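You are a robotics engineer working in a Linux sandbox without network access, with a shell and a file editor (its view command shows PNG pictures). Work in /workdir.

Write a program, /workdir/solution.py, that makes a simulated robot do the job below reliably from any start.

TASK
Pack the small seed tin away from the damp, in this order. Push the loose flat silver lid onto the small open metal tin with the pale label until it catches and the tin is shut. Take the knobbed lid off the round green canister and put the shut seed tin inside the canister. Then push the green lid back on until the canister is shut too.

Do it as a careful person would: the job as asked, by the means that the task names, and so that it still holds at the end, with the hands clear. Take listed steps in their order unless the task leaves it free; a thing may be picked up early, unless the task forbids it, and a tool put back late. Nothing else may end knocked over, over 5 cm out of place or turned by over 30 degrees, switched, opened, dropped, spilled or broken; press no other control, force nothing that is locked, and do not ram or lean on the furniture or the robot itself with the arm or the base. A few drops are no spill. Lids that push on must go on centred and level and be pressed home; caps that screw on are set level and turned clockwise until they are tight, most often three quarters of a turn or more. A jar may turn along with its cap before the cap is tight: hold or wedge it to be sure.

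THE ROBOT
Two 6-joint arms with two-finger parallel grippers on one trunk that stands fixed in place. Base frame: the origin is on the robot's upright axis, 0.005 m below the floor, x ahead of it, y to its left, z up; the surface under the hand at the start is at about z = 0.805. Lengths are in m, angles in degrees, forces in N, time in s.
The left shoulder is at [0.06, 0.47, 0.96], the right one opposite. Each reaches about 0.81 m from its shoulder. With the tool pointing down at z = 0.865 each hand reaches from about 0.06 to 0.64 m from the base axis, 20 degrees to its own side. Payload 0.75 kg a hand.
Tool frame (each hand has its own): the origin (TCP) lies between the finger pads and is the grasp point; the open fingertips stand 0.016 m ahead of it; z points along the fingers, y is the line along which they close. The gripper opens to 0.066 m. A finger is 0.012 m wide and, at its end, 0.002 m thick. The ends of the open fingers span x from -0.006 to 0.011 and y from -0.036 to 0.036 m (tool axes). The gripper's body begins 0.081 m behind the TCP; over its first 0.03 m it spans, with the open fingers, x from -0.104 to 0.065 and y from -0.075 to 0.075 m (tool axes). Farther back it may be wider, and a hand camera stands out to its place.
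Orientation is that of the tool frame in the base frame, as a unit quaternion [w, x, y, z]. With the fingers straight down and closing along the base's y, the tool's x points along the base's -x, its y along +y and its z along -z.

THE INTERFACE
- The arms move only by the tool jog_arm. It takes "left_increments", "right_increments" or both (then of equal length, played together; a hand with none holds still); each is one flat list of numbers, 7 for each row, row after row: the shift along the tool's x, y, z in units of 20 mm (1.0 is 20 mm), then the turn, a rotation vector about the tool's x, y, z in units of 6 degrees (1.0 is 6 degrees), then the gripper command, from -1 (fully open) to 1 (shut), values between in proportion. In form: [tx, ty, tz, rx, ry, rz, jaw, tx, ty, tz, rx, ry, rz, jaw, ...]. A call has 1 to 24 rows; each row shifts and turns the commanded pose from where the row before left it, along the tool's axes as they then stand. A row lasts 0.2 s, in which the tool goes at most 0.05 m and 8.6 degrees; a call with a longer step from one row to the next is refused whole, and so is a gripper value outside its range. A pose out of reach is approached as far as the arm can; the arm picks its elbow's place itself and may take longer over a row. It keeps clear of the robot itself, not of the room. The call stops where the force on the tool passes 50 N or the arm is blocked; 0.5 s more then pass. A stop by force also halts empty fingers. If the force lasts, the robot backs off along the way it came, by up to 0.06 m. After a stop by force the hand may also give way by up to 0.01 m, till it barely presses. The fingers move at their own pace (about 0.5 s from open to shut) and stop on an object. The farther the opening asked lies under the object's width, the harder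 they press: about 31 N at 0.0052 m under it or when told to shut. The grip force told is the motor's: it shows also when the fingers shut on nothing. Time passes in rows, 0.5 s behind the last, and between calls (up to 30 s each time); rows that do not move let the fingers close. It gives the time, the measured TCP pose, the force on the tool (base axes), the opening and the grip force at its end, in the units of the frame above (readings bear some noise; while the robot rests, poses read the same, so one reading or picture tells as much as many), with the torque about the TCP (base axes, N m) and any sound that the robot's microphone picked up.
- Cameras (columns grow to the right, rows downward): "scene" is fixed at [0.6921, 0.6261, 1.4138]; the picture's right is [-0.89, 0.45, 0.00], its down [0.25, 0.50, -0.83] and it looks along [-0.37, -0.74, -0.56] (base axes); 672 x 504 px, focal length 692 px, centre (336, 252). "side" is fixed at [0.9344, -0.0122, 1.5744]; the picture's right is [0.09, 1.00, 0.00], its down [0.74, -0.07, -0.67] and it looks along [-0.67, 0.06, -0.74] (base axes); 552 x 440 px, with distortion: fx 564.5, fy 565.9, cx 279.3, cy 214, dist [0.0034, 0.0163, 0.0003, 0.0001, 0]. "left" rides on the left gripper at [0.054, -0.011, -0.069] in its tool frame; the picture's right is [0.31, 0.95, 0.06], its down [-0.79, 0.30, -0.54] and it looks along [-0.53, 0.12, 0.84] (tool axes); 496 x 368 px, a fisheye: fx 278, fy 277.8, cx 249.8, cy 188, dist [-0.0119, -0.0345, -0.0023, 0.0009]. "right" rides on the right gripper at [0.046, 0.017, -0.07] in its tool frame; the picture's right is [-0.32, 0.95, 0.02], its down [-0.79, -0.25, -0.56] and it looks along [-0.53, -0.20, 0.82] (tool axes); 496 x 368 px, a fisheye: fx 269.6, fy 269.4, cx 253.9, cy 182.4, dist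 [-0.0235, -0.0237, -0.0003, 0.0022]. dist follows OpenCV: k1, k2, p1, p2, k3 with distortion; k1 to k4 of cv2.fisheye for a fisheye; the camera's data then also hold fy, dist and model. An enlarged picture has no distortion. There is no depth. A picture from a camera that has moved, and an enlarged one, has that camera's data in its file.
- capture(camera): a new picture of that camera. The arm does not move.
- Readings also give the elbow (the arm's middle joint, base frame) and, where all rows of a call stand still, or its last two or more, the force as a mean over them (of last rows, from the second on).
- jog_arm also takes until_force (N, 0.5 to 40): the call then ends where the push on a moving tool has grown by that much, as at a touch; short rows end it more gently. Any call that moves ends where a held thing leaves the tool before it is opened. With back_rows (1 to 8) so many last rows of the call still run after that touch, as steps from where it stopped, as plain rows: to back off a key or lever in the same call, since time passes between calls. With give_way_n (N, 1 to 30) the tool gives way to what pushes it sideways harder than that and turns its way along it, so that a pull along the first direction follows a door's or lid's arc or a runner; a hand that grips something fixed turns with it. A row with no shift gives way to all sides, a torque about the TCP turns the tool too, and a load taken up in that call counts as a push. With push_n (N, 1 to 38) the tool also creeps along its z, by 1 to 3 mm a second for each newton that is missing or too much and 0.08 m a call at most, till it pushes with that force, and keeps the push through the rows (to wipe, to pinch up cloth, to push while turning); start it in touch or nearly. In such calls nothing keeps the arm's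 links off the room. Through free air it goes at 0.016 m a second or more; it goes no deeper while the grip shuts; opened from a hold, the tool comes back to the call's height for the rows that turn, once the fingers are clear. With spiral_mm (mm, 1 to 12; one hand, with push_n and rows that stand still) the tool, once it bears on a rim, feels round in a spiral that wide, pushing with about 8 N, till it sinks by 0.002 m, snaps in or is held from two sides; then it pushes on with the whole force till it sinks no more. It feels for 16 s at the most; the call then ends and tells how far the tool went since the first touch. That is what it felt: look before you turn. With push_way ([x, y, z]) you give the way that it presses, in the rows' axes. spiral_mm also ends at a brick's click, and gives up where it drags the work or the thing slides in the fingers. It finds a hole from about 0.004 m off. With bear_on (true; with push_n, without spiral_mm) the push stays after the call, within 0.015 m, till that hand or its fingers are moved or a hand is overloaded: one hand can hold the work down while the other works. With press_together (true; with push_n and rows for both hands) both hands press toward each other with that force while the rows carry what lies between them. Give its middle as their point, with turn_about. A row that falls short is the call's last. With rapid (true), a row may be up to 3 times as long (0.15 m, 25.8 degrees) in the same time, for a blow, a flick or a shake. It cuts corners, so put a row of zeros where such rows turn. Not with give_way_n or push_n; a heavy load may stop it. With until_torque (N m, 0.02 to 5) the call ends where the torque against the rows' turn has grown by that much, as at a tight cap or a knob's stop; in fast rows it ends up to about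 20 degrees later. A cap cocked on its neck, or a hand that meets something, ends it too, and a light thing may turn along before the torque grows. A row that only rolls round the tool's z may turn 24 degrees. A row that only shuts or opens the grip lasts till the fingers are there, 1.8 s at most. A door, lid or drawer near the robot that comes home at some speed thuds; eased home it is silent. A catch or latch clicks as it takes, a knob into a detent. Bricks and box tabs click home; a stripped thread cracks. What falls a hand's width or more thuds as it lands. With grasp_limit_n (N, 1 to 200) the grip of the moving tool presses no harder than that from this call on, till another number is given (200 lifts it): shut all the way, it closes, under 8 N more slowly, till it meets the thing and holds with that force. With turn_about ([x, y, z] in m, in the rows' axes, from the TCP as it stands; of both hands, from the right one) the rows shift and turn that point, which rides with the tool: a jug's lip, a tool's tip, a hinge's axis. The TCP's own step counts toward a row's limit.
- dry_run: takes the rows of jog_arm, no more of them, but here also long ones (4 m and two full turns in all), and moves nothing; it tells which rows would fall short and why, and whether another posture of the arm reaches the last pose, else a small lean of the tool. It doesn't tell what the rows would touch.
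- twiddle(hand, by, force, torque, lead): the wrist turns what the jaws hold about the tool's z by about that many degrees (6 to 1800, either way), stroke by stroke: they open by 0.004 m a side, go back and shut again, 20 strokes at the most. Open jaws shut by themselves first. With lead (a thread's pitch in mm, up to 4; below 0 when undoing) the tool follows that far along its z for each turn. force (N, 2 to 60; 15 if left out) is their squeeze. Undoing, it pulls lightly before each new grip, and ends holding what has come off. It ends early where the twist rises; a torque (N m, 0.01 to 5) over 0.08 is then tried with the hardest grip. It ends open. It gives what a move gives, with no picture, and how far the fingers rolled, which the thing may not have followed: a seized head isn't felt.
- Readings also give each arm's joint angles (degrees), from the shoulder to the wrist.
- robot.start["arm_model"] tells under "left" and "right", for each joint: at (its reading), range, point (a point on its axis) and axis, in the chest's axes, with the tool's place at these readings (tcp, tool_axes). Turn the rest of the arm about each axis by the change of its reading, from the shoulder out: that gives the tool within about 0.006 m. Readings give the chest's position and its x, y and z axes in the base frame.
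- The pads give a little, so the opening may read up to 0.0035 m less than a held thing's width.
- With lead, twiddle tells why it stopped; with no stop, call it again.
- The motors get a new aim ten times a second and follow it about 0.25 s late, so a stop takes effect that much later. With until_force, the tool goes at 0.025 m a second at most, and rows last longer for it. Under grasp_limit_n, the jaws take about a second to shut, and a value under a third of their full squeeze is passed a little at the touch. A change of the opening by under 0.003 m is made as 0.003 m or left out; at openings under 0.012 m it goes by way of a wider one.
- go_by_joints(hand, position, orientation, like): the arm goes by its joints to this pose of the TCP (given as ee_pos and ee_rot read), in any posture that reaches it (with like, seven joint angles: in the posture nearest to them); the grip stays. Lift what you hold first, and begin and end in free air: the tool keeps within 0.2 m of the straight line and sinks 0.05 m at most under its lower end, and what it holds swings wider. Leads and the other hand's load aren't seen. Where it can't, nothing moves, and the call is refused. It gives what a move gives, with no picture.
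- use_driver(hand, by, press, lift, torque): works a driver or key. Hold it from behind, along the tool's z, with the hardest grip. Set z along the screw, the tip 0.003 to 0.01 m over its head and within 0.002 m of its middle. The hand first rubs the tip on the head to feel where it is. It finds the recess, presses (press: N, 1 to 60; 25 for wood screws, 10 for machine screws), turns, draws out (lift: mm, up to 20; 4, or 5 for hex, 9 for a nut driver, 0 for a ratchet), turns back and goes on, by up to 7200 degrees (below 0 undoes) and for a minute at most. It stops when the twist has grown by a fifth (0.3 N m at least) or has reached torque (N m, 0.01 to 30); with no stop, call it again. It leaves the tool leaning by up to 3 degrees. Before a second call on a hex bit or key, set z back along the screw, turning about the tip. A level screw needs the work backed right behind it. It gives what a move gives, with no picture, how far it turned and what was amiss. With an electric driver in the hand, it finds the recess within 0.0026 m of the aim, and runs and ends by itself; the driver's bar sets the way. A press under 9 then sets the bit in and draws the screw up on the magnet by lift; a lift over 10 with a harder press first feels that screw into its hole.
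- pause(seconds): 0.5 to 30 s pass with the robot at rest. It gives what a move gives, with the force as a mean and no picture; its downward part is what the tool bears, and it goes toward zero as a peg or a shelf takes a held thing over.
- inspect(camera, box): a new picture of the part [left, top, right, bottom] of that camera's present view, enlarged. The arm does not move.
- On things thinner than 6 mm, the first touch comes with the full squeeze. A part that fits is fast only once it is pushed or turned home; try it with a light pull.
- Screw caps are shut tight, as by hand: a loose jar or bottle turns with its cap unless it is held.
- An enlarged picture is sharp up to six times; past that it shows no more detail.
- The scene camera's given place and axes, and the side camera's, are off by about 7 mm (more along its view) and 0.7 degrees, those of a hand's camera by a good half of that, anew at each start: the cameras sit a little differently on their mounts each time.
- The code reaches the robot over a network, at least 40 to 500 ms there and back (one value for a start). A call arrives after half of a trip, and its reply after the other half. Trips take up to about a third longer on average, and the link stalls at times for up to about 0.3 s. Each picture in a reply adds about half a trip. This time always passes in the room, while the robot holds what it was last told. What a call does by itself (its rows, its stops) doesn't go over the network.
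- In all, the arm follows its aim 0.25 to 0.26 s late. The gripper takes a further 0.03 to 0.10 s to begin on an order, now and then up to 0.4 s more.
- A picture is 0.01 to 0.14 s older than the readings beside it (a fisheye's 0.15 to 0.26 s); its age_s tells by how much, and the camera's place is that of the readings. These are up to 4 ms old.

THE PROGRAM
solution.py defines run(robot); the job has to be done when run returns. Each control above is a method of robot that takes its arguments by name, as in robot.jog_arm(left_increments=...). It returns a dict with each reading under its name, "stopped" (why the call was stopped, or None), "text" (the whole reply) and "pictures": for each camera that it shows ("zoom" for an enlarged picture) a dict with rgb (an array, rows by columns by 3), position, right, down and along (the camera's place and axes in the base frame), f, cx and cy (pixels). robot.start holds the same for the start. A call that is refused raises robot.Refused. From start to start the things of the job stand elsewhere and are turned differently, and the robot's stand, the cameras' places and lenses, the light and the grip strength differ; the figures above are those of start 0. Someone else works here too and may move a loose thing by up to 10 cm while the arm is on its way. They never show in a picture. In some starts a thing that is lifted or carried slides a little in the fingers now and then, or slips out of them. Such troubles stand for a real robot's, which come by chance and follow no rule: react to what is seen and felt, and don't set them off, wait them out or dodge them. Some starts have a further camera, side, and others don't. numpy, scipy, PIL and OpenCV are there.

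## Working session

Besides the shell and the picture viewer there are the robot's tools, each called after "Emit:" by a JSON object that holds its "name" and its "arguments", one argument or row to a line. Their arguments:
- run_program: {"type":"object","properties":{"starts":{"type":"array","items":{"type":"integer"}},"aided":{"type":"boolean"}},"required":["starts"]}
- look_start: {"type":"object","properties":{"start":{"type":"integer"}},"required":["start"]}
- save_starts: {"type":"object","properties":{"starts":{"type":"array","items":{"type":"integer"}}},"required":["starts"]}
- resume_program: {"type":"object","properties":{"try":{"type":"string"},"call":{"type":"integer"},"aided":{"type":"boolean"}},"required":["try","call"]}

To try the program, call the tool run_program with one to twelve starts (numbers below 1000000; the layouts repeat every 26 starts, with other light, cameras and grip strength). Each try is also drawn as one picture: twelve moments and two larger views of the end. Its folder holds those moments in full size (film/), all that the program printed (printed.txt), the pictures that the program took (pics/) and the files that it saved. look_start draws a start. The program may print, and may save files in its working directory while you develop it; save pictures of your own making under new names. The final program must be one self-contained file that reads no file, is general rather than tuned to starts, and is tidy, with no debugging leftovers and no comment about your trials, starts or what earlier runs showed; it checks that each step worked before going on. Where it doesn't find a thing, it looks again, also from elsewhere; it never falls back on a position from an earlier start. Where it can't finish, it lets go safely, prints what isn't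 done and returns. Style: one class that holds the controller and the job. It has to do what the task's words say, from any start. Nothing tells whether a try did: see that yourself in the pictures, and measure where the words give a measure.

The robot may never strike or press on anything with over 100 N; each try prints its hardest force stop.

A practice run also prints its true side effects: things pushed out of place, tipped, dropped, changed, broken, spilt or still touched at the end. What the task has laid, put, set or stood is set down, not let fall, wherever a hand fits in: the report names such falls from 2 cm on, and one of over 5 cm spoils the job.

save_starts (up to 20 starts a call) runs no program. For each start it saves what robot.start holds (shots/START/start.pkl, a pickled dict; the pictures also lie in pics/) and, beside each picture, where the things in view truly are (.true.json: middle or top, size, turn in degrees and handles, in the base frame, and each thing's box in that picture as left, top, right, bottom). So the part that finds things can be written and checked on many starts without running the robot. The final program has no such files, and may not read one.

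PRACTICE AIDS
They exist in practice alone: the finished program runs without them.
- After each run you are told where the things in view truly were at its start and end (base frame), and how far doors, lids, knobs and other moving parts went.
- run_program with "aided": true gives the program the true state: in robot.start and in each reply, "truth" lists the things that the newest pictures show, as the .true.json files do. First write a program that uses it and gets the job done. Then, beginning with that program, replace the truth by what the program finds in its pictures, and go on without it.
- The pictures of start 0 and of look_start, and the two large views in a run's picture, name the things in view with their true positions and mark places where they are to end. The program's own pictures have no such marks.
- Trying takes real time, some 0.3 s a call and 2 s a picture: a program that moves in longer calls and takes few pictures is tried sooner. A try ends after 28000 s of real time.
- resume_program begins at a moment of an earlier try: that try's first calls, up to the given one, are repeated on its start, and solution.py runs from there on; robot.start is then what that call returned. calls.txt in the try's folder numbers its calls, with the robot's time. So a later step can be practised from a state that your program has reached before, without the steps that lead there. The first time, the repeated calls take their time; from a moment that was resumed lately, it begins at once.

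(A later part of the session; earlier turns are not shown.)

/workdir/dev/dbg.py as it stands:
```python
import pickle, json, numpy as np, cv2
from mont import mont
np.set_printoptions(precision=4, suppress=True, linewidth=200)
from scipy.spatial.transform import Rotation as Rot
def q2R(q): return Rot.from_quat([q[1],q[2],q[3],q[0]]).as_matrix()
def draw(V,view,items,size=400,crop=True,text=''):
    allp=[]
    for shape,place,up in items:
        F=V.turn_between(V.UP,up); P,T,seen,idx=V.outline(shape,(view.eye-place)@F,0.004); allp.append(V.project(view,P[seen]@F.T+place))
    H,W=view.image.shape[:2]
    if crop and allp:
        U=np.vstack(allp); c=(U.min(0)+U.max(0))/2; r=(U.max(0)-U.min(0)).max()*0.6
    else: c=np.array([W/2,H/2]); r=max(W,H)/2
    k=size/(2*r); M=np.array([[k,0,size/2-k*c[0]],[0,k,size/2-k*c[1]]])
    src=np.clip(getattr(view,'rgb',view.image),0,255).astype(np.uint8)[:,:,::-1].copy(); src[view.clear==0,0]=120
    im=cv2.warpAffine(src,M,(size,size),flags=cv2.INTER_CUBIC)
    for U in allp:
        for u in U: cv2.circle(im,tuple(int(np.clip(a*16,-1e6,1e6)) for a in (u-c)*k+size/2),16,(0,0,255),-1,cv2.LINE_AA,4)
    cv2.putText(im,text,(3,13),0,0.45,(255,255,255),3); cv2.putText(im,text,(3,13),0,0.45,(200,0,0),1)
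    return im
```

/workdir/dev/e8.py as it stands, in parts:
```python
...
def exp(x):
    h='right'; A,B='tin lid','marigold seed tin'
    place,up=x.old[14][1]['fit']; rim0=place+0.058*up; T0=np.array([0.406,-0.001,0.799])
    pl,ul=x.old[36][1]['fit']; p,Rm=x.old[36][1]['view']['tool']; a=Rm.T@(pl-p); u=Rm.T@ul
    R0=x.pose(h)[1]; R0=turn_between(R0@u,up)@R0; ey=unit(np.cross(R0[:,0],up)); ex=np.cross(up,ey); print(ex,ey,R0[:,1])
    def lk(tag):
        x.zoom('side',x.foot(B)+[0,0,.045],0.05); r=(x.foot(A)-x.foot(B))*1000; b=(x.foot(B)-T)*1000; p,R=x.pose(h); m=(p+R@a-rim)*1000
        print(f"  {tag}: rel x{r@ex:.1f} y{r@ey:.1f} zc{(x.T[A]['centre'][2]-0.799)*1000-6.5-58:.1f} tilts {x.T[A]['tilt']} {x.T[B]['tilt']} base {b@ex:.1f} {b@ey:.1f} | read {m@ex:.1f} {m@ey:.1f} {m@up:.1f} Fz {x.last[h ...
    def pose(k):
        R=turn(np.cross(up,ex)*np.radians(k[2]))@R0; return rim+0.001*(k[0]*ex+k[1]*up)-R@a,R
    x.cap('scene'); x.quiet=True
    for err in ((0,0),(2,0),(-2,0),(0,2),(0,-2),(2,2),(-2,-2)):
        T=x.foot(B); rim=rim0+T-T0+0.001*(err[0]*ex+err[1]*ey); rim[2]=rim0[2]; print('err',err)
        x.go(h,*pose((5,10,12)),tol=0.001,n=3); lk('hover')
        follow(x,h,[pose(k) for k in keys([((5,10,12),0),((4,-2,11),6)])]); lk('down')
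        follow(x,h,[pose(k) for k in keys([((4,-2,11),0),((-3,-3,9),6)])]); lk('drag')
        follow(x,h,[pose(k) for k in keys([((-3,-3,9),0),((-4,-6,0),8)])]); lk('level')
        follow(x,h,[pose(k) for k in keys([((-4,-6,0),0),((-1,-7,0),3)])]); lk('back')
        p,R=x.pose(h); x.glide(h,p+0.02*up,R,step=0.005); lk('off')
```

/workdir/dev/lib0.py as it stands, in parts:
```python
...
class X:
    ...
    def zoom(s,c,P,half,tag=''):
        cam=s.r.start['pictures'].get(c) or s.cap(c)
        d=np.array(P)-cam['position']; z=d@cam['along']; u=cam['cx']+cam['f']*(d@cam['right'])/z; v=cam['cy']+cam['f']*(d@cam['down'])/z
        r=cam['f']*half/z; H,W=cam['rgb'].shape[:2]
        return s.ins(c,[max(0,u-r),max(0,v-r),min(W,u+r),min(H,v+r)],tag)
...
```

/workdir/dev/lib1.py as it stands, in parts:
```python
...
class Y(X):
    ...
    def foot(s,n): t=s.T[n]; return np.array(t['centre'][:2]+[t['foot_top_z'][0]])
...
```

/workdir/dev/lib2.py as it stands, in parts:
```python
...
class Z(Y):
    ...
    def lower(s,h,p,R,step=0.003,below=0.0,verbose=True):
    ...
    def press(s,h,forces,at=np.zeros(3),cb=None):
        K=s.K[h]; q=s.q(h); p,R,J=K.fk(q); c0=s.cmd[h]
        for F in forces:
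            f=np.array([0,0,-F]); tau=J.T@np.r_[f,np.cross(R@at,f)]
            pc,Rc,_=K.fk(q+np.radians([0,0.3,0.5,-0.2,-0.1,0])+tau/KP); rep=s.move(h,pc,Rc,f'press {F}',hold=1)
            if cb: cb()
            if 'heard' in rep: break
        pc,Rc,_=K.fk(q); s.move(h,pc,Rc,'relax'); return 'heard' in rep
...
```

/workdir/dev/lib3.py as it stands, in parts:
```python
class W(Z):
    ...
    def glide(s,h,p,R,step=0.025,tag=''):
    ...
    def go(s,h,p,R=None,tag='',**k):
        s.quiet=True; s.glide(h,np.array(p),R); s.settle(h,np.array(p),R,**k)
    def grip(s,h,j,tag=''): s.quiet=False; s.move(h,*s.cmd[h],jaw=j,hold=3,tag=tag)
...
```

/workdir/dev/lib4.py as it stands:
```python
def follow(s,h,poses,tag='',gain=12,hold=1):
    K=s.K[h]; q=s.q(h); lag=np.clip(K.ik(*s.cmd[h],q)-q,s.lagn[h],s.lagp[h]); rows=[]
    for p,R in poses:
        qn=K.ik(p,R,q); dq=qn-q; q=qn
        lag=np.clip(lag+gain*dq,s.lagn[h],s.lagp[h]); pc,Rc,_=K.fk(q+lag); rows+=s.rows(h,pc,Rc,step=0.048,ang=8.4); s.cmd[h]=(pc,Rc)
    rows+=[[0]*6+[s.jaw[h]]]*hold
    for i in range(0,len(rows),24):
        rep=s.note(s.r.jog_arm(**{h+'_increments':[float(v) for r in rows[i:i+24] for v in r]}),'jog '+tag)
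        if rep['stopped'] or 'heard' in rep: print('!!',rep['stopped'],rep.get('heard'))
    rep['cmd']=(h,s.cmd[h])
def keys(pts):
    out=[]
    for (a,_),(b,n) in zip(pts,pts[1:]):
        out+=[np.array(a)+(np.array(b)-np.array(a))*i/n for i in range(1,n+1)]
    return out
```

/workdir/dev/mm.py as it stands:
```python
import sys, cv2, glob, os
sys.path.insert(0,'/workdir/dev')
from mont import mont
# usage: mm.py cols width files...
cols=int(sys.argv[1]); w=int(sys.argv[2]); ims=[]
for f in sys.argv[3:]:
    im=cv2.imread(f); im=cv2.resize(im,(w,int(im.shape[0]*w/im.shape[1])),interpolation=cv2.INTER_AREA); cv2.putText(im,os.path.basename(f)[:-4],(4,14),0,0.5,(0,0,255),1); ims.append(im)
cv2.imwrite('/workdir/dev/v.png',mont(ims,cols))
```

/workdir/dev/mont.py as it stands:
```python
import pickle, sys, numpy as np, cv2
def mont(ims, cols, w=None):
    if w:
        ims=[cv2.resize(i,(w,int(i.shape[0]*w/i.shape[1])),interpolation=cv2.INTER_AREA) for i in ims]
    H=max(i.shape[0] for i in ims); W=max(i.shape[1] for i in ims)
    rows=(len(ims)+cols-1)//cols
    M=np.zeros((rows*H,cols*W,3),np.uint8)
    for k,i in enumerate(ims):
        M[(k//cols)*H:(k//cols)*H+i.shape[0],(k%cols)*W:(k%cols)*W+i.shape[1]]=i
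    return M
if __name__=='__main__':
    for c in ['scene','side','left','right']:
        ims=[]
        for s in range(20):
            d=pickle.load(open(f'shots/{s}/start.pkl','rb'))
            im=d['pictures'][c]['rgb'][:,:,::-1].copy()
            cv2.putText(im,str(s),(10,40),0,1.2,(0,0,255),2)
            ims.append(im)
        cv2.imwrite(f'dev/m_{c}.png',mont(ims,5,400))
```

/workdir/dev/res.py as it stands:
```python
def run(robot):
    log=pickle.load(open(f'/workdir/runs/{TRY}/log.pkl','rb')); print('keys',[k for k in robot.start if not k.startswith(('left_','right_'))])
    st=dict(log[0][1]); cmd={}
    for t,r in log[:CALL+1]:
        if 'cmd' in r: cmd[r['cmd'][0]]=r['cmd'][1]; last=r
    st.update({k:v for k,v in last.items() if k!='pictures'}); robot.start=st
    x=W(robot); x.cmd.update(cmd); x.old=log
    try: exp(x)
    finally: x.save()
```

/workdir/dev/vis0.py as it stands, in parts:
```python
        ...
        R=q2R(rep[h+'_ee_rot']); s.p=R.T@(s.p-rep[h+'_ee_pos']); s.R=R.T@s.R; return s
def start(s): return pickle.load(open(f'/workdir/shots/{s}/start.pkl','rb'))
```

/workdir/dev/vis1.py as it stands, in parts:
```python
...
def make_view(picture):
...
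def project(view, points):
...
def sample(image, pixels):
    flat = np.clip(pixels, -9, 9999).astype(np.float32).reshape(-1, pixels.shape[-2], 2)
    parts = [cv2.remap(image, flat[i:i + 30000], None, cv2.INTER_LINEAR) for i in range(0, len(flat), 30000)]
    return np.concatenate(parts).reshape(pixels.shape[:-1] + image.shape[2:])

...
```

```bash
cd /workdir; head -24 runs/013_start17/printed.txt | cut -c1-200
```

```text
keys ['stopped', 'text', 'time_s', 'chest position', 'chest axes', '5.86 times; it has an f, cx and cy of its own', 'truth', 'pictures', 'arm_model']
[-0.5944 -0.8037 -0.0265] [-0.8038  0.5948 -0.0109] [-0.8027  0.5959 -0.0222]
err (0, 0)
settled [0.6] [ 0.5 -0.4 -0.4] [ 0.2 -0.2 -0.2]
  hover: rel x6.4 y-1.6 zc10.5 tilts 14 0 base 0.0 0.0 | read 5.1 -0.6 9.6 Fz -2.6
  down: rel x5.3 y-1.7 zc0.5 tilts 13 0 base 0.0 0.0 | read 4.9 -0.5 -0.8 Fz -1.2
  drag: rel x-0.5 y-1.1 zc-1.5 tilts 11 0 base -2.0 -1.0 | read -2.9 -0.7 -3.5 Fz -0.8
  level: rel x-1.4 y-0.6 zc-4.5 tilts 2 0 base -2.6 -1.8 | read -3.3 -1.1 -6.2 Fz -1.2
  back: rel x-0.5 y-1.1 zc-7.5 tilts 2 0 base -0.6 -0.8 | read -1.0 -0.9 -9.3 Fz -0.6
  off: rel x-1.9 y-0.8 zc13.5 tilts 2 0 base 0.2 -1.4 | read -1.4 -1.1 11.5 Fz -8.6
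err (2, 0)
settled [1.8 1.6 1.1 0.2] [-0.  -0.2  0.5] [-0.2 -0.2  0.2]
  hover: rel x7.8 y-1.4 zc11.5 tilts 14 0 base 0.0 0.0 | read 5.1 0.0 10.5 Fz -2.0
  down: rel x9.5 y-1.1 zc-1.5 tilts 13 0 base -0.6 -0.8 | read 6.1 -0.5 -2.6 Fz 1.3
  drag: rel x2.3 y-0.7 zc-2.5 tilts 11 0 base -2.0 -1.0 | read -2.4 -0.6 -3.6 Fz -0.7
  level: rel x-0.1 y-0.4 zc-0.5 tilts 3 1 base -2.6 -1.8 | read -4.8 -1.1 -2.6 Fz 0.3
  back: rel x0.7 y-1.0 zc-0.5 tilts 3 0 base -0.6 -0.8 | read -1.8 -0.5 -2.7 Fz 2.0
  off: rel x0.9 y-0.4 zc16.5 tilts 3 0 base 0.2 -1.4 | read -0.4 -0.4 14.6 Fz -8.0
err (-2, 0)
settled [1.4 1.1 1.4 0.6] [0.4 0.4 1.4] [-0.1  0.2  0.1]
  hover: rel x2.7 y-1.5 zc12.5 tilts 15 0 base 0.0 0.0 | read 4.3 -0.1 11.4 Fz 3.6
  down: rel x3.1 y-1.3 zc-0.5 tilts 13 0 base 0.0 0.0 | read 4.9 -0.1 -2.1 Fz 0.4
  drag: rel x0.0 y-0.3 zc-1.5 tilts 12 0 base -4.0 -2.0 | read -2.6 -1.3 -3.0 Fz -0.8
  level: rel x-2.2 y0.0 zc-4.5 tilts 3 0 base -4.8 -1.4 | read -4.9 -0.5 -6.2 Fz -1.8
```

```bash
cd /workdir/runs/013_start17/pics; ls *.png | wc -l; python3 /workdir/dev/mm.py 4 440 $(ls *zoom.png | tail -42 | sed -n '2,5p;8,11p;20,23p')
```

```text
44
```

View /workdir/dev/v.png

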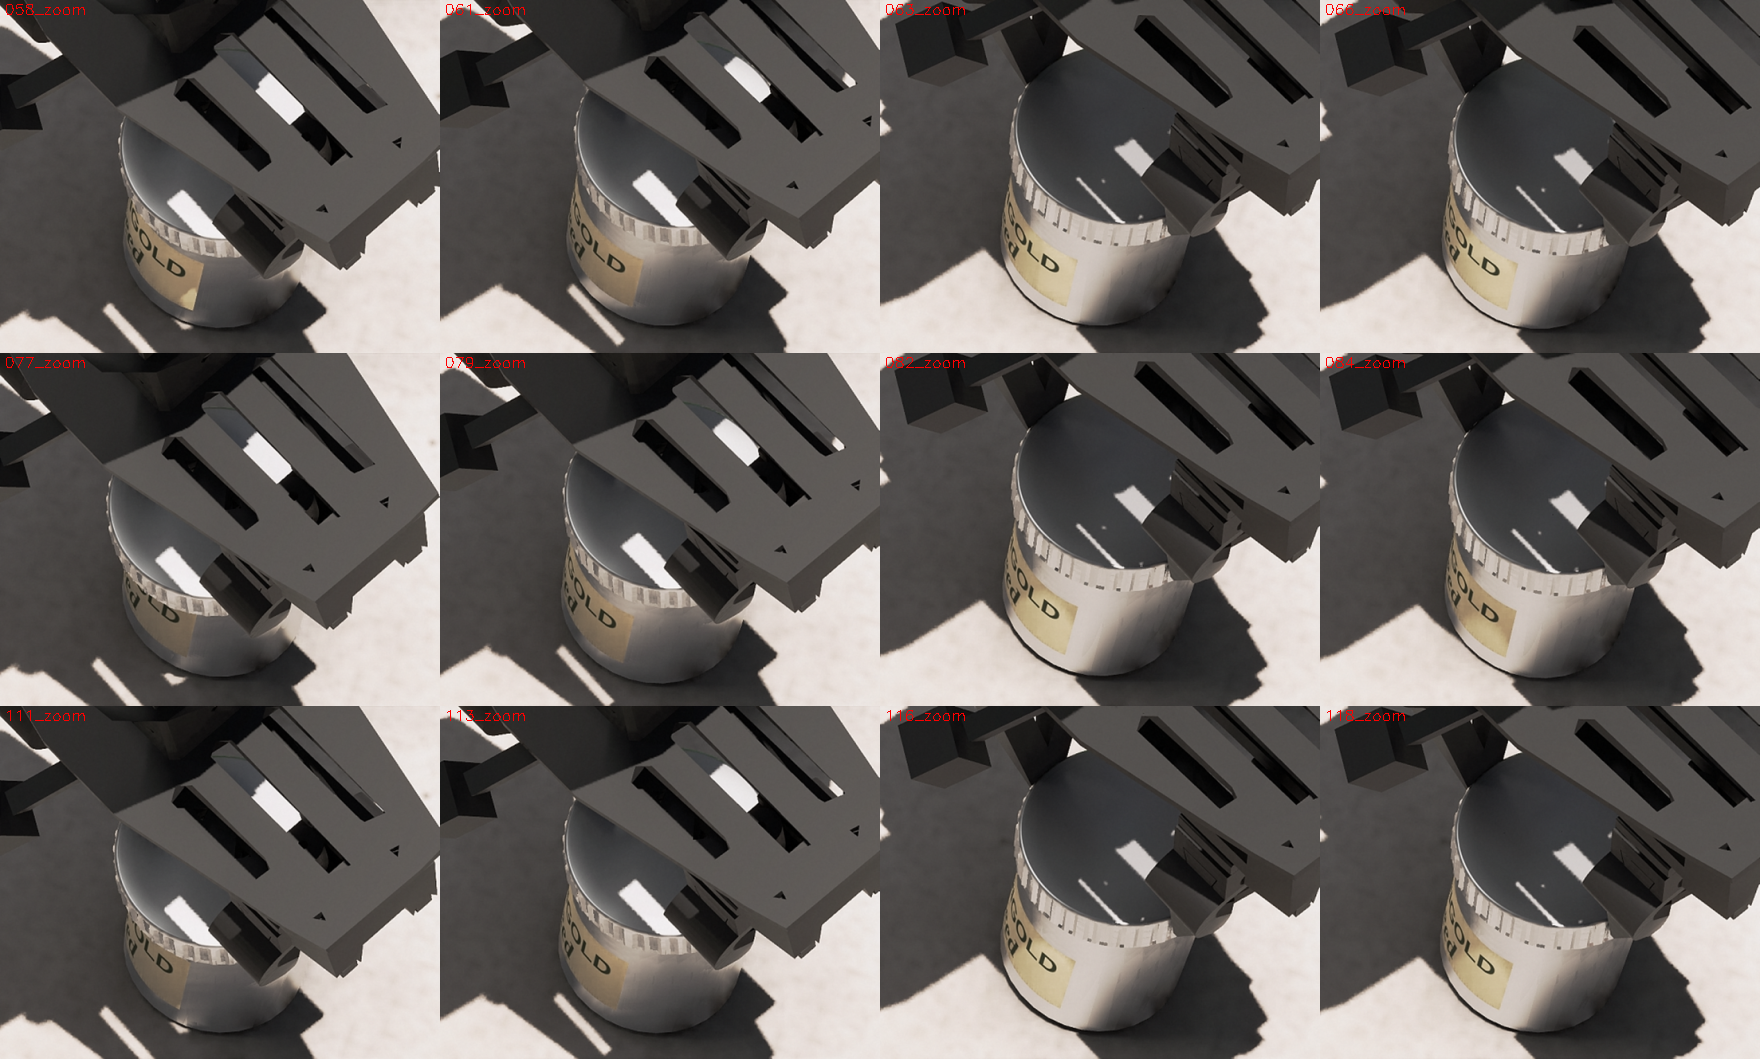

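```bash
cd /workdir/dev; python3 - <<'E'
s=open('e8.py').read()
i=s.index("    for err in")
s=s[:i]+'''    for err in ((0,0),(2,0),(-2,0),(0,2),(0,-2),(2,2),(-2,-2),(0,4)):
        T=x.foot(B); rim=rim0+T-T0+0.001*(err[0]*ex+err[1]*ey); rim[2]=rim0[2]; print('err',err)
        x.go(h,*pose((7,16,18)),tol=0.001,n=3)
        follow(x,h,[pose(k) for k in keys([((7,16,18),0),((6,3.5,17),6),((-4,2,15),10)])]); lk('drag')
        follow(x,h,[pose(k) for k in keys([((-4,2,15),0),((-7,-1,9),6)])]); lk('half')
        follow(x,h,[pose(k) for k in keys([((-7,-1,9),0),((-10,-4,2),6),((-11,-8,0),3)])]); lk('level')
        p,R=x.pose(h); d=T0-x.foot(B); x.glide(h,p+d,R,step=0.002); lk('back')
        p,R=x.pose(h); x.glide(h,p+0.02*up,R,step=0.005); x.zoom('side',T+[0,0,.045],0.05)
'''
open('e9.py','w').write(s)
E
cat lib0.py vis1.py kin.py lib1.py lib2.py lib3.py lib4.py res.py e9.py > ../solution.py
```

```text
(no output)
```

Emit:
{"name": "resume_program", "arguments": {
  "try": "011_start17",
  "call": 44,
  "aided": true
}}

```text
start 17: the program ran to its end; ended at 215 s after 98 calls; force stops 0; side effects: seed tin/cap is still touched; picture: runs/014_start17/film.png
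truly, at the start (base frame, m): marigold seed tin middle [0.406, -0.001, 0.828], turned -64.0 degrees; storage tin middle [0.401, 0.141, 0.844], turned 81.0 degrees; lid middle [0.401, 0.141, 0.897], turned 81.0 degrees; tin lid middle [0.428, -0.234, 0.806], turned -150.0 degrees; grow bag rim middle [0.501, 0.567, 0.992]
truly, at the end (base frame, m): marigold seed tin middle [0.406, -0.004, 0.828], turned -95.0 degrees; storage tin middle [0.401, 0.141, 0.844], turned 81.0 degrees; tin lid middle [0.406, -0.004, 0.872], turned -126.0 degrees; lid middle [0.401, 0.141, 0.897], turned 81.0 degrees; mycorrhizae pouch middle [0.769, -0.118, 0.853], turned -126.0 degrees; grow bag rim middle [0.501, 0.567, 0.992]; pouch top middle [0.825, -0.16, 0.926]
.8 Fz -1.4
  back: rel x0.1 y-0.3 zc-7.5 tilts 2 2 base -0.6 -0.8 | read -2.3 -0.0 -7.2 Fz -0.1
err (-2, 0)
settled [1.7 1.2 0.7] [ 0.3 -0.7  1. ] [-0.2  0.2  0.2]
  drag: rel x0.8 y-1.0 zc2.5 tilts 17 0 base -5.4 -2.2 | read -2.8 -1.6 3.2 Fz -0.3
  half: rel x-0.8 y0.2 zc0.5 tilts 11 0 base -7.6 -1.8 | read -6.3 -0.8 0.5 Fz -1.4
  level: rel x-1.3 y-0.5 zc-7.5 tilts 2 0 base -12.0 -1.1 | read -10.4 -0.9 -7.8 Fz -1.4
  back: rel x-0.7 y0.3 zc-7.5 tilts 2 2 base -3.6 0.2 | read -1.3 1.4 -7.3 Fz 0.0
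err (0, 2)
settled [0.5] [ 0.3 -0.4  0.1] [ 0.4  0.2 -0. ]
  drag: rel x-0.7 y0.3 zc-1.5 tilts 15 0 base -3.4 -1.2 | read -2.7 -1.7 4.4 Fz -1.0
  half: rel x-0.7 y0.3 zc-4.5 tilts 8 0 base -6.4 -0.2 | read -6.5 -1.2 1.0 Fz -0.7
  level: rel x-1.9 y-1.3 zc-7.5 tilts 1 1 base -10.0 -0.1 | read -11.7 -2.0 -2.4 Fz 0.2
  back: rel x-0.7 y0.3 zc-7.5 tilts 1 1 base -1.2 -1.6 | read -1.3 -2.2 -1.9 Fz 1.0
err (0, -2)
settled [0.4] [-0.1 -0.4 -0.9] [ 0.3  0.2 -0. ]
  drag: rel x1.1 y-3.8 zc3.5 tilts 10 0 base -6.4 -0.2 | read -4.5 -0.9 9.3 Fz 1.5
  half: rel x-0.5 y-2.6 zc1.5 tilts 3 0 base -7.8 -0.5 | read -8.1 -0.5 7.5 Fz 1.2
  level: rel x-2.7 y-2.2 zc1.5 tilts 2 3 base -11.4 -0.3 | read -14.3 0.4 6.4 Fz 5.6
  back: rel x7.1 y-0.8 zc0.5 tilts 1 1 base -9.2 -0.7 | read -1.9 2.1 6.3 Fz -0.9
err (2, 2)
settled [1.7 2.3 1.5 0.5] [-0.  -0.5  0.5] [0.  0.2 0. ]
  drag: rel x0.1 y-0.3 zc0.5 tilts 15 0 base -2.8 -0.4 | read -3.1 -1.3 6.2 Fz -1.0
  half: rel x-1.3 y-0.5 zc-3.5 tilts 9 0 base -4.2 -0.6 | read -6.7 -1.7 1.9 Fz -1.2
  level: rel x-1.3 y-0.5 zc-7.5 tilts 1 0 base -7.2 0.4 | read -10.9 -1.4 -2.3 Fz -1.4
  back: rel x-0.7 y0.3 zc-7.5 tilts 1 1 base 9.2 0.7 | read 7.0 -0.6 -1.9 Fz 0.3
err (-2, -2)
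settled [0.7] [ 0.6 -0.4  1.5] [ 0.2  0.2 -0.1]
  drag: rel x-0.5 y-1.1 zc-0.5 tilts 14 0 base -5.8 -4.4 | read -3.1 -2.3 5.9 Fz -1.1
  half: rel x-0.7 y0.3 zc-3.5 tilts 8 0 base -8.0 -4.1 | read -5.8 -0.8 2.3 Fz -1.8
  level: rel x-2.1 y0.1 zc-7.5 tilts 1 0 base -10.2 -3.7 | read -10.3 -1.0 -2.5 Fz -0.1
  back: rel x-0.7 y0.3 zc-7.5 tilts 1 1 base -2.2 0.4 | read -0.9 3.4 -2.1 Fz 0.5
err (0, 4)
settled [1.1 0.9] [-0.9  0.2 -0.3] [0.1 0.1 0.1]
  drag: rel x1.5 y-0.1 zc-0.5 tilts 15 0 base -4.4 0.8 | read -2.6 -2.0 5.2 Fz 0.0
  half: rel x-1.3 y-0.5 zc-3.5 tilts 9 0 base -5.2 1.4 | read -5.5 -1.8 2.7 Fz -1.1
  level: rel x-1.3 y-0.5 zc-7.5 tilts 1 0 base -9.6 2.1 | read -11.1 -1.8 -2.6 Fz -1.1
  back: rel x-0.7 y0.3 zc-7.5 tilts 1 1 base -1.4 -0.2 | read -1.7 -2.9 -2.3 Fz 1.2
```

```bash
cd /workdir/dev; head -12 ../runs/014_start17/printed.txt | cut -c1-200; python3 - <<'E'
s=open('e8.py').read()
i=s.index("    for err in")
s=s[:i]+'''    T=x.foot(B); rim=rim0.copy()
    x.go(h,*pose((7,16,18)),tol=0.001,n=3)
    follow(x,h,[pose(k) for k in keys([((7,16,18),0),((6,3.5,17),6),((-4,2,15),10),((-7,-1,9),6),((-10,-4,2),6),((-10,-10,-1),3)])]); lk('level')
    x.grip(h,-1); lk('open'); p,R=x.pose(h); top=p+R@a+0.013*up; x.go(h,p+0.025*up,R,n=0); lk('up'); print(x.T[A]); x.grip(h,1)
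    P=top-R@[0.003,0,0.0158]; x.go(h,P+0.005*up,R); x.lower(h,P,R,below=0.01); lk('touch'); print(x.T[A])
    x.press(h,[4,8,12,16,20,25,30,36],np.array([0.003,0,0.0158])); lk('pressed'); print(x.T[A]); x.go(h,P+0.02*up,R,n=0); x.grip(h,-1); lk('up'); print(x.T[A])
    x.go(h,p+0.015*up,R); x.lower(h,p,R); x.grip(h,1); x.go(h,p+0.03*up,R,n=0); lk('lift'); print(x.T[A],x.T[B])
'''
open('e10.py','w').write(s)
E
cat lib0.py vis1.py kin.py lib1.py lib2.py lib3.py lib4.py res.py e10.py > ../solution.py
```

```text
keys ['stopped', 'text', 'time_s', 'chest position', 'chest axes', '5.86 times; it has an f, cx and cy of its own', 'truth', 'pictures', 'arm_model']
[-0.5944 -0.8037 -0.0265] [-0.8038  0.5948 -0.0109] [-0.8027  0.5959 -0.0222]
err (0, 0)
settled [0.9] [ 0.4 -0.8  0.3] [0.3 0.2 0.2]
  drag: rel x0.9 y-0.9 zc0.5 tilts 17 0 base -2.6 -1.8 | read -2.0 -1.1 1.4 Fz -1.2
  half: rel x0.0 y-0.3 zc-1.5 tilts 11 0 base -6.2 -1.6 | read -6.4 -0.7 -1.0 Fz -0.9
  level: rel x-2.7 y-0.7 zc-7.5 tilts 2 0 base -9.0 -2.1 | read -10.4 -1.5 -7.8 Fz -2.1
  back: rel x0.1 y-0.3 zc-7.5 tilts 2 2 base -1.8 -2.4 | read -1.3 -1.7 -7.5 Fz -0.1
err (2, 0)
settled [2.2 1.9 1.1 0.6] [ 0.2 -0.6  1.2] [-0.1  0.4  0.2]
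  drag: rel x1.1 y-2.3 zc2.5 tilts 17 0 base -1.2 -1.6 | read -2.7 -2.4 2.9 Fz -0.7
  half: rel x-1.4 y-0.6 zc-0.5 tilts 10 0 base -2.6 -1.8 | read -5.6 -0.8 -0.4 Fz -0.6
```

Emit:
{"name": "resume_program", "arguments": {
  "try": "011_start17",
  "call": 44,
  "aided": true
}}

```text
start 17: the program ran to its end; ended at 118 s after 48 calls; force stops 0; side effects: seed tin/cap is still touched; picture: runs/015_start17/film.png
truly, at the start (base frame, m): marigold seed tin middle [0.406, -0.001, 0.828], turned -64.0 degrees; storage tin middle [0.401, 0.141, 0.844], turned 81.0 degrees; lid middle [0.401, 0.141, 0.897], turned 81.0 degrees; tin lid middle [0.428, -0.234, 0.806], turned -150.0 degrees; grow bag rim middle [0.501, 0.567, 0.992]
truly, at the end (base frame, m): marigold seed tin middle [0.41, 0.001, 0.855], turned -64.0 degrees; storage tin middle [0.401, 0.141, 0.844], turned 81.0 degrees; tin lid middle [0.41, 0.001, 0.881], turned -128.0 degrees; lid middle [0.401, 0.141, 0.897], turned 81.0 degrees; mycorrhizae pouch middle [0.769, -0.118, 0.853], turned -126.0 degrees; grow bag rim middle [0.501, 0.567, 0.992]; pouch top middle [0.825, -0.16, 0.926]
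 lid', 'centre': [0.413, 0.006, 0.854], 'size': [0.06, 0.058, 0.013], 'yaw': -128.0, 'tilt': 0, 'foot_top_z': [0.848, 0.861]}
press 4 t=84 r p=[0.4126 0.0087 0.8769] p-c=[ 2.5  3.8 13. ] rot=[ 1.6 -1.   0. ] F=[8.2, 12.3, 12.7] w=0.0 g=25.9  
press 8 t=85 r p=[0.4116 0.0074 0.8773] p-c=[ 3.4  4.4 20.5] rot=[ 1.9 -1.3  0. ] F=[-1.4, -3.5, 9.5] w=0.0 g=25.8  
press 12 t=86 r p=[0.412 0.008 0.877] p-c=[ 5.8  7.  27.2] rot=[ 2.7 -2.1 -0.1] F=[-3.8, -5.4, 13.0] w=0.0 g=25.6  
press 16 t=87 r p=[0.4118 0.0077 0.877 ] p-c=[ 7.7  8.8 34.2] rot=[ 3.6 -2.7 -0. ] F=[-4.2, -6.5, 16.7] w=0.0 g=25.5  
press 20 t=89 r p=[0.4117 0.0075 0.877 ] p-c=[ 9.6 10.8 41.1] rot=[ 4.4 -3.3 -0.1] F=[19.2, 25.8, 28.1] w=0.0 g=25.4  
press 25 t=90 r p=[0.4115 0.0072 0.8769] p-c=[12.1 13.2 49.6] rot=[ 5.3 -4.1 -0.1] F=[19.4, 24.7, 30.9] w=0.0 g=25.4  
press 30 t=91 r p=[0.4109 0.0065 0.8768] p-c=[14.3 15.4 58. ] rot=[ 6.1 -4.6 -0.1] F=[7.4, 9.1, 28.8] w=0.0 g=25.7  
press 36 t=92 r p=[0.4106 0.006  0.8767] p-c=[17.4 18.5 67.9] rot=[ 7.1 -5.4 -0.1] F=[-1.5, -4.1, 32.1] w=0.0 g=25.3  
relax t=94 r p=[0.4121 0.0075 0.8798] p-c=[-0.5 -1.3  2.9] rot=[ 0.1  0.4 -0.1] F=[-17.3, -23.9, -2.8] w=0.0 g=25.0  
  pressed: rel x-1.3 y-0.5 zc-9.5 tilts 0 0 base -5.6 -0.8 | read -9.7 -0.8 1.0 Fz -2.8
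{'name': 'tin lid', 'centre': [0.41, 0.003, 0.854], 'size': [0.06, 0.058, 0.013], 'yaw': -128.0, 'tilt': 0, 'foot_top_z': [0.848, 0.861]}
settled [1.8] [ 0.2 -1.8 -2.7] [ 0.1 -0.2  0.3]
 t=97 r p=[0.4125 0.0067 0.9019] p-c=[ -0.8  -2.7 -16.5] rot=[-1.5  1.2 -0.2] F=[-5.4, -8.4, -6.8] w=0.0657 g=0.1  
  up: rel x-1.3 y-0.5 zc-9.5 tilts 0 0 base -5.6 -0.8 | read -9.9 -2.1 23.1 Fz -6.8
{'name': 'tin lid', 'centre': [0.41, 0.003, 0.854], 'size': [0.06, 0.058, 0.013], 'yaw': -128.0, 'tilt': 0, 'foot_top_z': [0.848, 0.861]}
settled [0.9 1.3 1.  1.  0.9 1.7 2.5 1.7] [-0.6 -1.6 -4.1] [ 0.4 -0.2  0. ]
lower (0.5,2.9,11.8|-1) (0.2,2.3,10.4|5) (-1.3,-1.2,6.4|2) (-0.9,-1.2,3.2|5) (0.1,0.1,-0.1|3)
 t=116 r p=[0.413  0.0081 0.8685] p-c=[0.7 0.8 3.1] rot=[ 0.4 -0.1  0. ] F=[12.4, 17.7, 9.4] w=0.0575 g=33.5  
settled [1.5] [-0.1 -1.5 -3.7] [ 0.2 -0.1  0. ]
  lift: rel x-1.3 y-0.5 zc17.5 tilts 0 0 base -4.7 -2.3 | read -8.3 -1.6 16.5 Fz -8.3
{'name': 'tin lid', 'centre': [0.41, 0.001, 0.881], 'size': [0.06, 0.058, 0.013], 'yaw': -128.0, 'tilt': 0, 'foot_top_z': [0.874, 0.888]} {'name': 'marigold seed tin', 'centre': [0.41, 0.001, 0.855], 'size': [0.054, 0.054, 0.058], 'yaw': -64.0, 'tilt': 0, 'foot_top_z': [0.826, 0.884]}
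```

```bash
cd /workdir/dev; head -20 ../runs/015_start17/printed.txt | cut -c1-220; python3 -c "
import pickle,glob
for f in sorted(glob.glob('../runs/01[345]*/log.pkl')):
    log=pickle.load(open(f,'rb'))
    for i,(t,r) in enumerate(log):
        if 'heard' in r or 'heard' in r['text']: print(f,i,t,r.get('heard'))
"
```

```text
keys ['stopped', 'text', 'time_s', 'chest position', 'chest axes', '5.86 times; it has an f, cx and cy of its own', 'truth', 'pictures', 'arm_model']
[-0.5944 -0.8037 -0.0265] [-0.8038  0.5948 -0.0109] [-0.8027  0.5959 -0.0222]
settled [0.9] [ 0.2 -0.9  0.3] [0.2 0.  0. ]
  level: rel x-1.3 y-0.5 zc-7.5 tilts 1 0 base -8.4 -1.3 | read -9.5 -0.7 -9.8 Fz -1.5
 t=68 r p=[0.4122 0.0077 0.869 ] p-c=[-1.5  0.7  3.2] rot=[ 0.2 -0.1  0.1] F=[10.9, 14.9, 3.3] w=0.0659 g=0.2  
  open: rel x-1.9 y-1.3 zc-8.5 tilts 0 0 base -8.4 -1.3 | read -9.6 -0.8 -9.8 Fz 3.3
settled [0.4] [ 0.1 -0.4 -1.9] [ 0.3 -0.3  0.2]
  up: rel x-1.9 y-1.3 zc-8.5 tilts 0 0 base -8.4 -1.3 | read -9.2 -1.1 13.3 Fz -8.1
{'name': 'tin lid', 'centre': [0.413, 0.005, 0.855], 'size': [0.06, 0.058, 0.013], 'yaw': -128.0, 'tilt': 0, 'foot_top_z': [0.849, 0.862]}
 t=72 r p=[0.4124 0.0067 0.8943] p-c=[ -0.4  -2.7 -20.4] rot=[-1.5  1.3 -0.3] F=[4.3, 6.2, -4.8] w=0.0 g=26.0  
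settled [1.3 1.1 1.1 0.2] [0.2 0.1 0.4] [ 0.1 -0.2 -0.1]
!! None snap
lower (0.5,0.5,3.2|4) (-0.0,0.3,0.3|-3) (0.2,0.8,-0.3|10) (0.3,0.7,-1.4|13)
  touch: rel x-1.3 y-0.5 zc-9.5 tilts 0 0 base -9.8 -1.5 | read -11.0 -0.5 -2.0 Fz 13.3
{'name': 'tin lid', 'centre': [0.413, 0.006, 0.854], 'size': [0.06, 0.058, 0.013], 'yaw': -128.0, 'tilt': 0, 'foot_top_z': [0.848, 0.861]}
press 4 t=84 r p=[0.4126 0.0087 0.8769] p-c=[ 2.5  3.8 13. ] rot=[ 1.6 -1.   0. ] F=[8.2, 12.3, 12.7] w=0.0 g=25.9  
press 8 t=85 r p=[0.4116 0.0074 0.8773] p-c=[ 3.4  4.4 20.5] rot=[ 1.9 -1.3  0. ] F=[-1.4, -3.5, 9.5] w=0.0 g=25.8  
press 12 t=86 r p=[0.412 0.008 0.877] p-c=[ 5.8  7.  27.2] rot=[ 2.7 -2.1 -0.1] F=[-3.8, -5.4, 13.0] w=0.0 g=25.6  
press 16 t=87 r p=[0.4118 0.0077 0.877 ] p-c=[ 7.7  8.8 34.2] rot=[ 3.6 -2.7 -0. ] F=[-4.2, -6.5, 16.7] w=0.0 g=25.5  
press 20 t=89 r p=[0.4117 0.0075 0.877 ] p-c=[ 9.6 10.8 41.1] rot=[ 4.4 -3.3 -0.1] F=[19.2, 25.8, 28.1] w=0.0 g=25.4  
../runs/015_start17/log.pkl 18 jog  snap
```

```bash
cd /workdir; cat dev/tab.py; python3 dev/tab.py | head -30; cat > dev/top.py <<'E'
import sys; sys.path.insert(0,'/workdir/dev')
from dbg import *
import vis1 as V
cam=sys.argv[1]; ims=[]
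for s in range(int(sys.argv[2]),int(sys.argv[3])):
    d=pickle.load(open(f'/workdir/shots/{s}/start.pkl','rb'))
    if cam not in d['pictures']: continue
    v=V.make_view(d['pictures'][cam])
    X,Y=np.meshgrid(np.arange(0.85,0.2,-0.003),np.arange(0.6,-0.6,-0.003),indexing='ij')
    im=V.sample(v.rgb,V.project(v,np.stack([X,Y,0*X+0.8],-1)))[:,:,::-1].copy()
    for y in (0.47,-0.47):
        for r in (0.58,0.64): cv2.circle(im,(int((0.6-y)/0.003),int((0.85-0.06)/0.003)),int(r/0.003),(255,0,0),1)
    cv2.putText(im,str(s),(5,25),0,0.8,(0,0,255),2); ims.append(im)
cv2.imwrite('/workdir/dev/v.png',mont(ims,5))
E
python3 dev/top.py scene 0 26
```

```text
import pickle, json, glob, numpy as np
N=['marigold seed tin','tin lid','storage tin']
for s in range(40):
    d=pickle.load(open(f'shots/{s}/start.pkl','rb'))
    T={}
    vis={}
    for c in ['scene','side','left','right']:
        try: j=json.load(open(f'shots/{s}/pics/000_{c}.true.json'))
        except: continue
        vis[c]=''.join({'marigold seed tin':'T','storage tin':'C','lid':'G','tin lid':'L'}.get(t['name'],'') for t in j['things'] if 'box' in t)
        for t in j['things']: T[t['name']]=t
    print(s, ','.join(vis.values()), np.round(d['left_ee_pos'],2), np.round(d['right_ee_pos'],2),' '.join(f"{n[:5]}{T[n]['centre']}" for n in N if n in T), len(T))
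0 TCGL,TCGL,CGL,TL [0.26 0.12 1.08] [ 0.27 -0.11  1.12] marig[0.548, -0.152, 0.834] tin l[0.451, -0.155, 0.811] stora[0.526, 0.196, 0.85] 4
1 TCGL,TCGL,CGL,TL [0.3  0.19 1.08] [ 0.29 -0.03  1.08] marig[0.495, 0.032, 0.837] tin l[0.447, -0.145, 0.814] stora[0.506, 0.269, 0.853] 4
2 TCG,TCG,CG,T [0.27 0.1  1.09] [ 0.33 -0.71  1.05] marig[0.492, -0.069, 0.819] stora[0.381, 0.119, 0.835] 6
3 TCGL,TCGL,CGL,TCGL [0.29 0.2  1.11] [ 0.28 -0.07  1.07] marig[0.473, 0.017, 0.825] tin l[0.417, -0.116, 0.802] stora[0.42, 0.135, 0.841] 4
4 TCGL,TCGL,TCG,TL [0.28 0.07 1.07] [ 0.26 -0.12  1.12] marig[0.387, -0.128, 0.825] tin l[0.462, -0.192, 0.803] stora[0.498, 0.066, 0.841] 4
5 TCG,TCGL,CG,L [0.27 0.11 1.08] [ 0.33 -0.72  1.06] marig[0.647, -0.114, 0.833] tin l[0.495, -0.166, 0.811] stora[0.48, 0.124, 0.849] 7
6 TCGL,TCGL,TCGL,TGL [0.31 0.16 1.07] [ 0.28 -0.09  1.07] marig[0.401, -0.06, 0.824] tin l[0.425, -0.14, 0.801] stora[0.538, 0.222, 0.84] 4
7 TCG,TCG,TCG, [0.38 0.29 1.08] [ 0.38 -0.65  1.07] marig[0.539, 0.039, 0.833] stora[0.517, 0.27, 0.849] 9
8 TCGL,TCGL,CGL,TCL [0.27 0.09 1.08] [ 0.26 -0.13  1.08] marig[0.605, -0.1, 0.831] tin l[0.451, -0.154, 0.808] stora[0.478, 0.145, 0.847] 4
9 TCLG,TCLG,CLG,TCLG [0.28 0.08 1.08] [ 0.27 -0.1   1.08] marig[0.435, -0.036, 0.835] tin l[0.474, -0.164, 0.812] stora[0.561, 0.03, 0.851] 4
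10 TCGL,TCGL,CG,TL [0.27 0.12 1.08] [ 0.32 -0.73  1.06] marig[0.589, -0.107, 0.83] tin l[0.475, -0.155, 0.807] stora[0.526, 0.085, 0.846] 8
11 TCGL,TCGL,CGL, [0.32 0.16 1.08] [ 0.36 -0.67  1.07] marig[0.498, 0.009, 0.83] tin l[0.412, -0.17, 0.808] stora[0.451, 0.192, 0.846] 9
12 TCGL,TCGL,CGL,TCGL [0.31 0.17 1.07] [ 0.28 -0.08  1.07] marig[0.575, 0.032, 0.82] tin l[0.456, -0.174, 0.798] stora[0.422, 0.205, 0.836] 4
13 TCGL,TCGL,TCGL,TCGL [0.35 0.22 1.07] [ 0.27 -0.11  1.07] marig[0.492, -0.057, 0.825] tin l[0.56, -0.162, 0.803] stora[0.613, 0.22, 0.841] 4
14 TCGL,TCGL,CGL,TCL [0.26 0.13 1.08] [ 0.27 -0.11  1.1 ] marig[0.479, -0.043, 0.832] tin l[0.492, -0.188, 0.809] stora[0.427, 0.101, 0.848] 4
15 TCLG,TCLG,TCLG,TL [0.27 0.1  1.11] [ 0.28 -0.09  1.07] marig[0.539, -0.013, 0.827] tin l[0.511, -0.27, 0.805] stora[0.609, 0.155, 0.843] 4
16 TCGL,TCGL,TCGL,TCGL [0.32 0.15 1.07] [ 0.27 -0.1   1.07] marig[0.494, -0.063, 0.822] tin l[0.46, -0.237, 0.799] stora[0.425, 0.12, 0.838] 4
17 TCGL,TCGL,TCGL,TCGL [0.3  0.19 1.11] [ 0.27 -0.1   1.07] marig[0.406, -0.001, 0.828] tin l[0.428, -0.234, 0.806] stora[0.401, 0.141, 0.844] 5
18 TCLG,TCLG,CLG,TL [0.29 0.2  1.14] [ 0.27 -0.1   1.08] marig[0.568, -0.018, 0.839] tin l[0.483, -0.065, 0.816] stora[0.563, 0.165, 0.855] 4
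19 TCGL,TCGL,TCGL,TCGL [0.28 0.08 1.08] [ 0.31 -0.17  1.08] marig[0.444, -0.112, 0.832] tin l[0.451, -0.292, 0.81] stora[0.47, 0.102, 0.848] 4
20 TCGL,TCGL,TCGL,TL [0.35 0.23 1.07] [ 0.28 -0.07  1.07] marig[0.441, 0.003, 0.827] tin l[0.418, -0.129, 0.804] stora[0.546, 0.13, 0.843] 5
21 TCG,TCG,TCG, [0.35 0.34 1.08] [ 0.39 -0.63  1.06] marig[0.533, 0.034, 0.83] stora[0.432, 0.278, 0.846] 8
22 TCGL,TCGL,CGL,TCGL [0.31 0.16 1.08] [ 0.28 -0.09  1.08] marig[0.53, -0.099, 0.83] tin l[0.453, -0.215, 0.807] stora[0.454, 0.181, 0.846] 4
23 TCGL,TCGL,TCGL,TGL [0.35 0.23 1.08] [ 0.27 -0.11  1.08] marig[0.499, -0.022, 0.836] tin l[0.56, -0.189, 0.813] stora[0.599, 0.153, 0.852] 6
24 TCGL,TCGL,TCGL,TL [0.31 0.17 1.09] [ 0.26 -0.12  1.08] marig[0.512, -0.085, 0.838] tin l[0.4, -0.194, 0.816] stora[0.496, 0.155, 0.854] 4
25 TCGL,TCGL,TCGL,TCGL [0.28 0.07 1.11] [ 0.27 -0.12  1.11] marig[0.434, -0.107, 0.834] tin l[0.462, -0.242, 0.811] stora[0.464, 0.069, 0.85] 4
26 TCGL,TCGL,CGL,TL [0.31 0.18 1.08] [ 0.34 -0.71  1.07] marig[0.548, -0.152, 0.834] tin l[0.451, -0.155, 0.811] stora[0.526, 0.196, 0.85] 8
27 TCLG,TCLG,CLG,TCLG [0.28 0.22 1.14] [ 0.29 -0.04  1.08] marig[0.495, 0.032, 0.837] tin l[0.447, -0.145, 0.814] stora[0.506, 0.269, 0.853] 4
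28 TCG,TCG,CG,T [0.27 0.1  1.07] [ 0.33 -0.72  1.05] marig[0.492, -0.069, 0.819] stora[0.381, 0.119, 0.835] 6
29 TCGL,TCGL,TCGL,TCGL [0.35 0.22 1.07] [ 0.28 -0.06  1.07] marig[0.473, 0.017, 0.825] tin l[0.417, -0.116, 0.802] stora[0.42, 0.135, 0.841] 4
```

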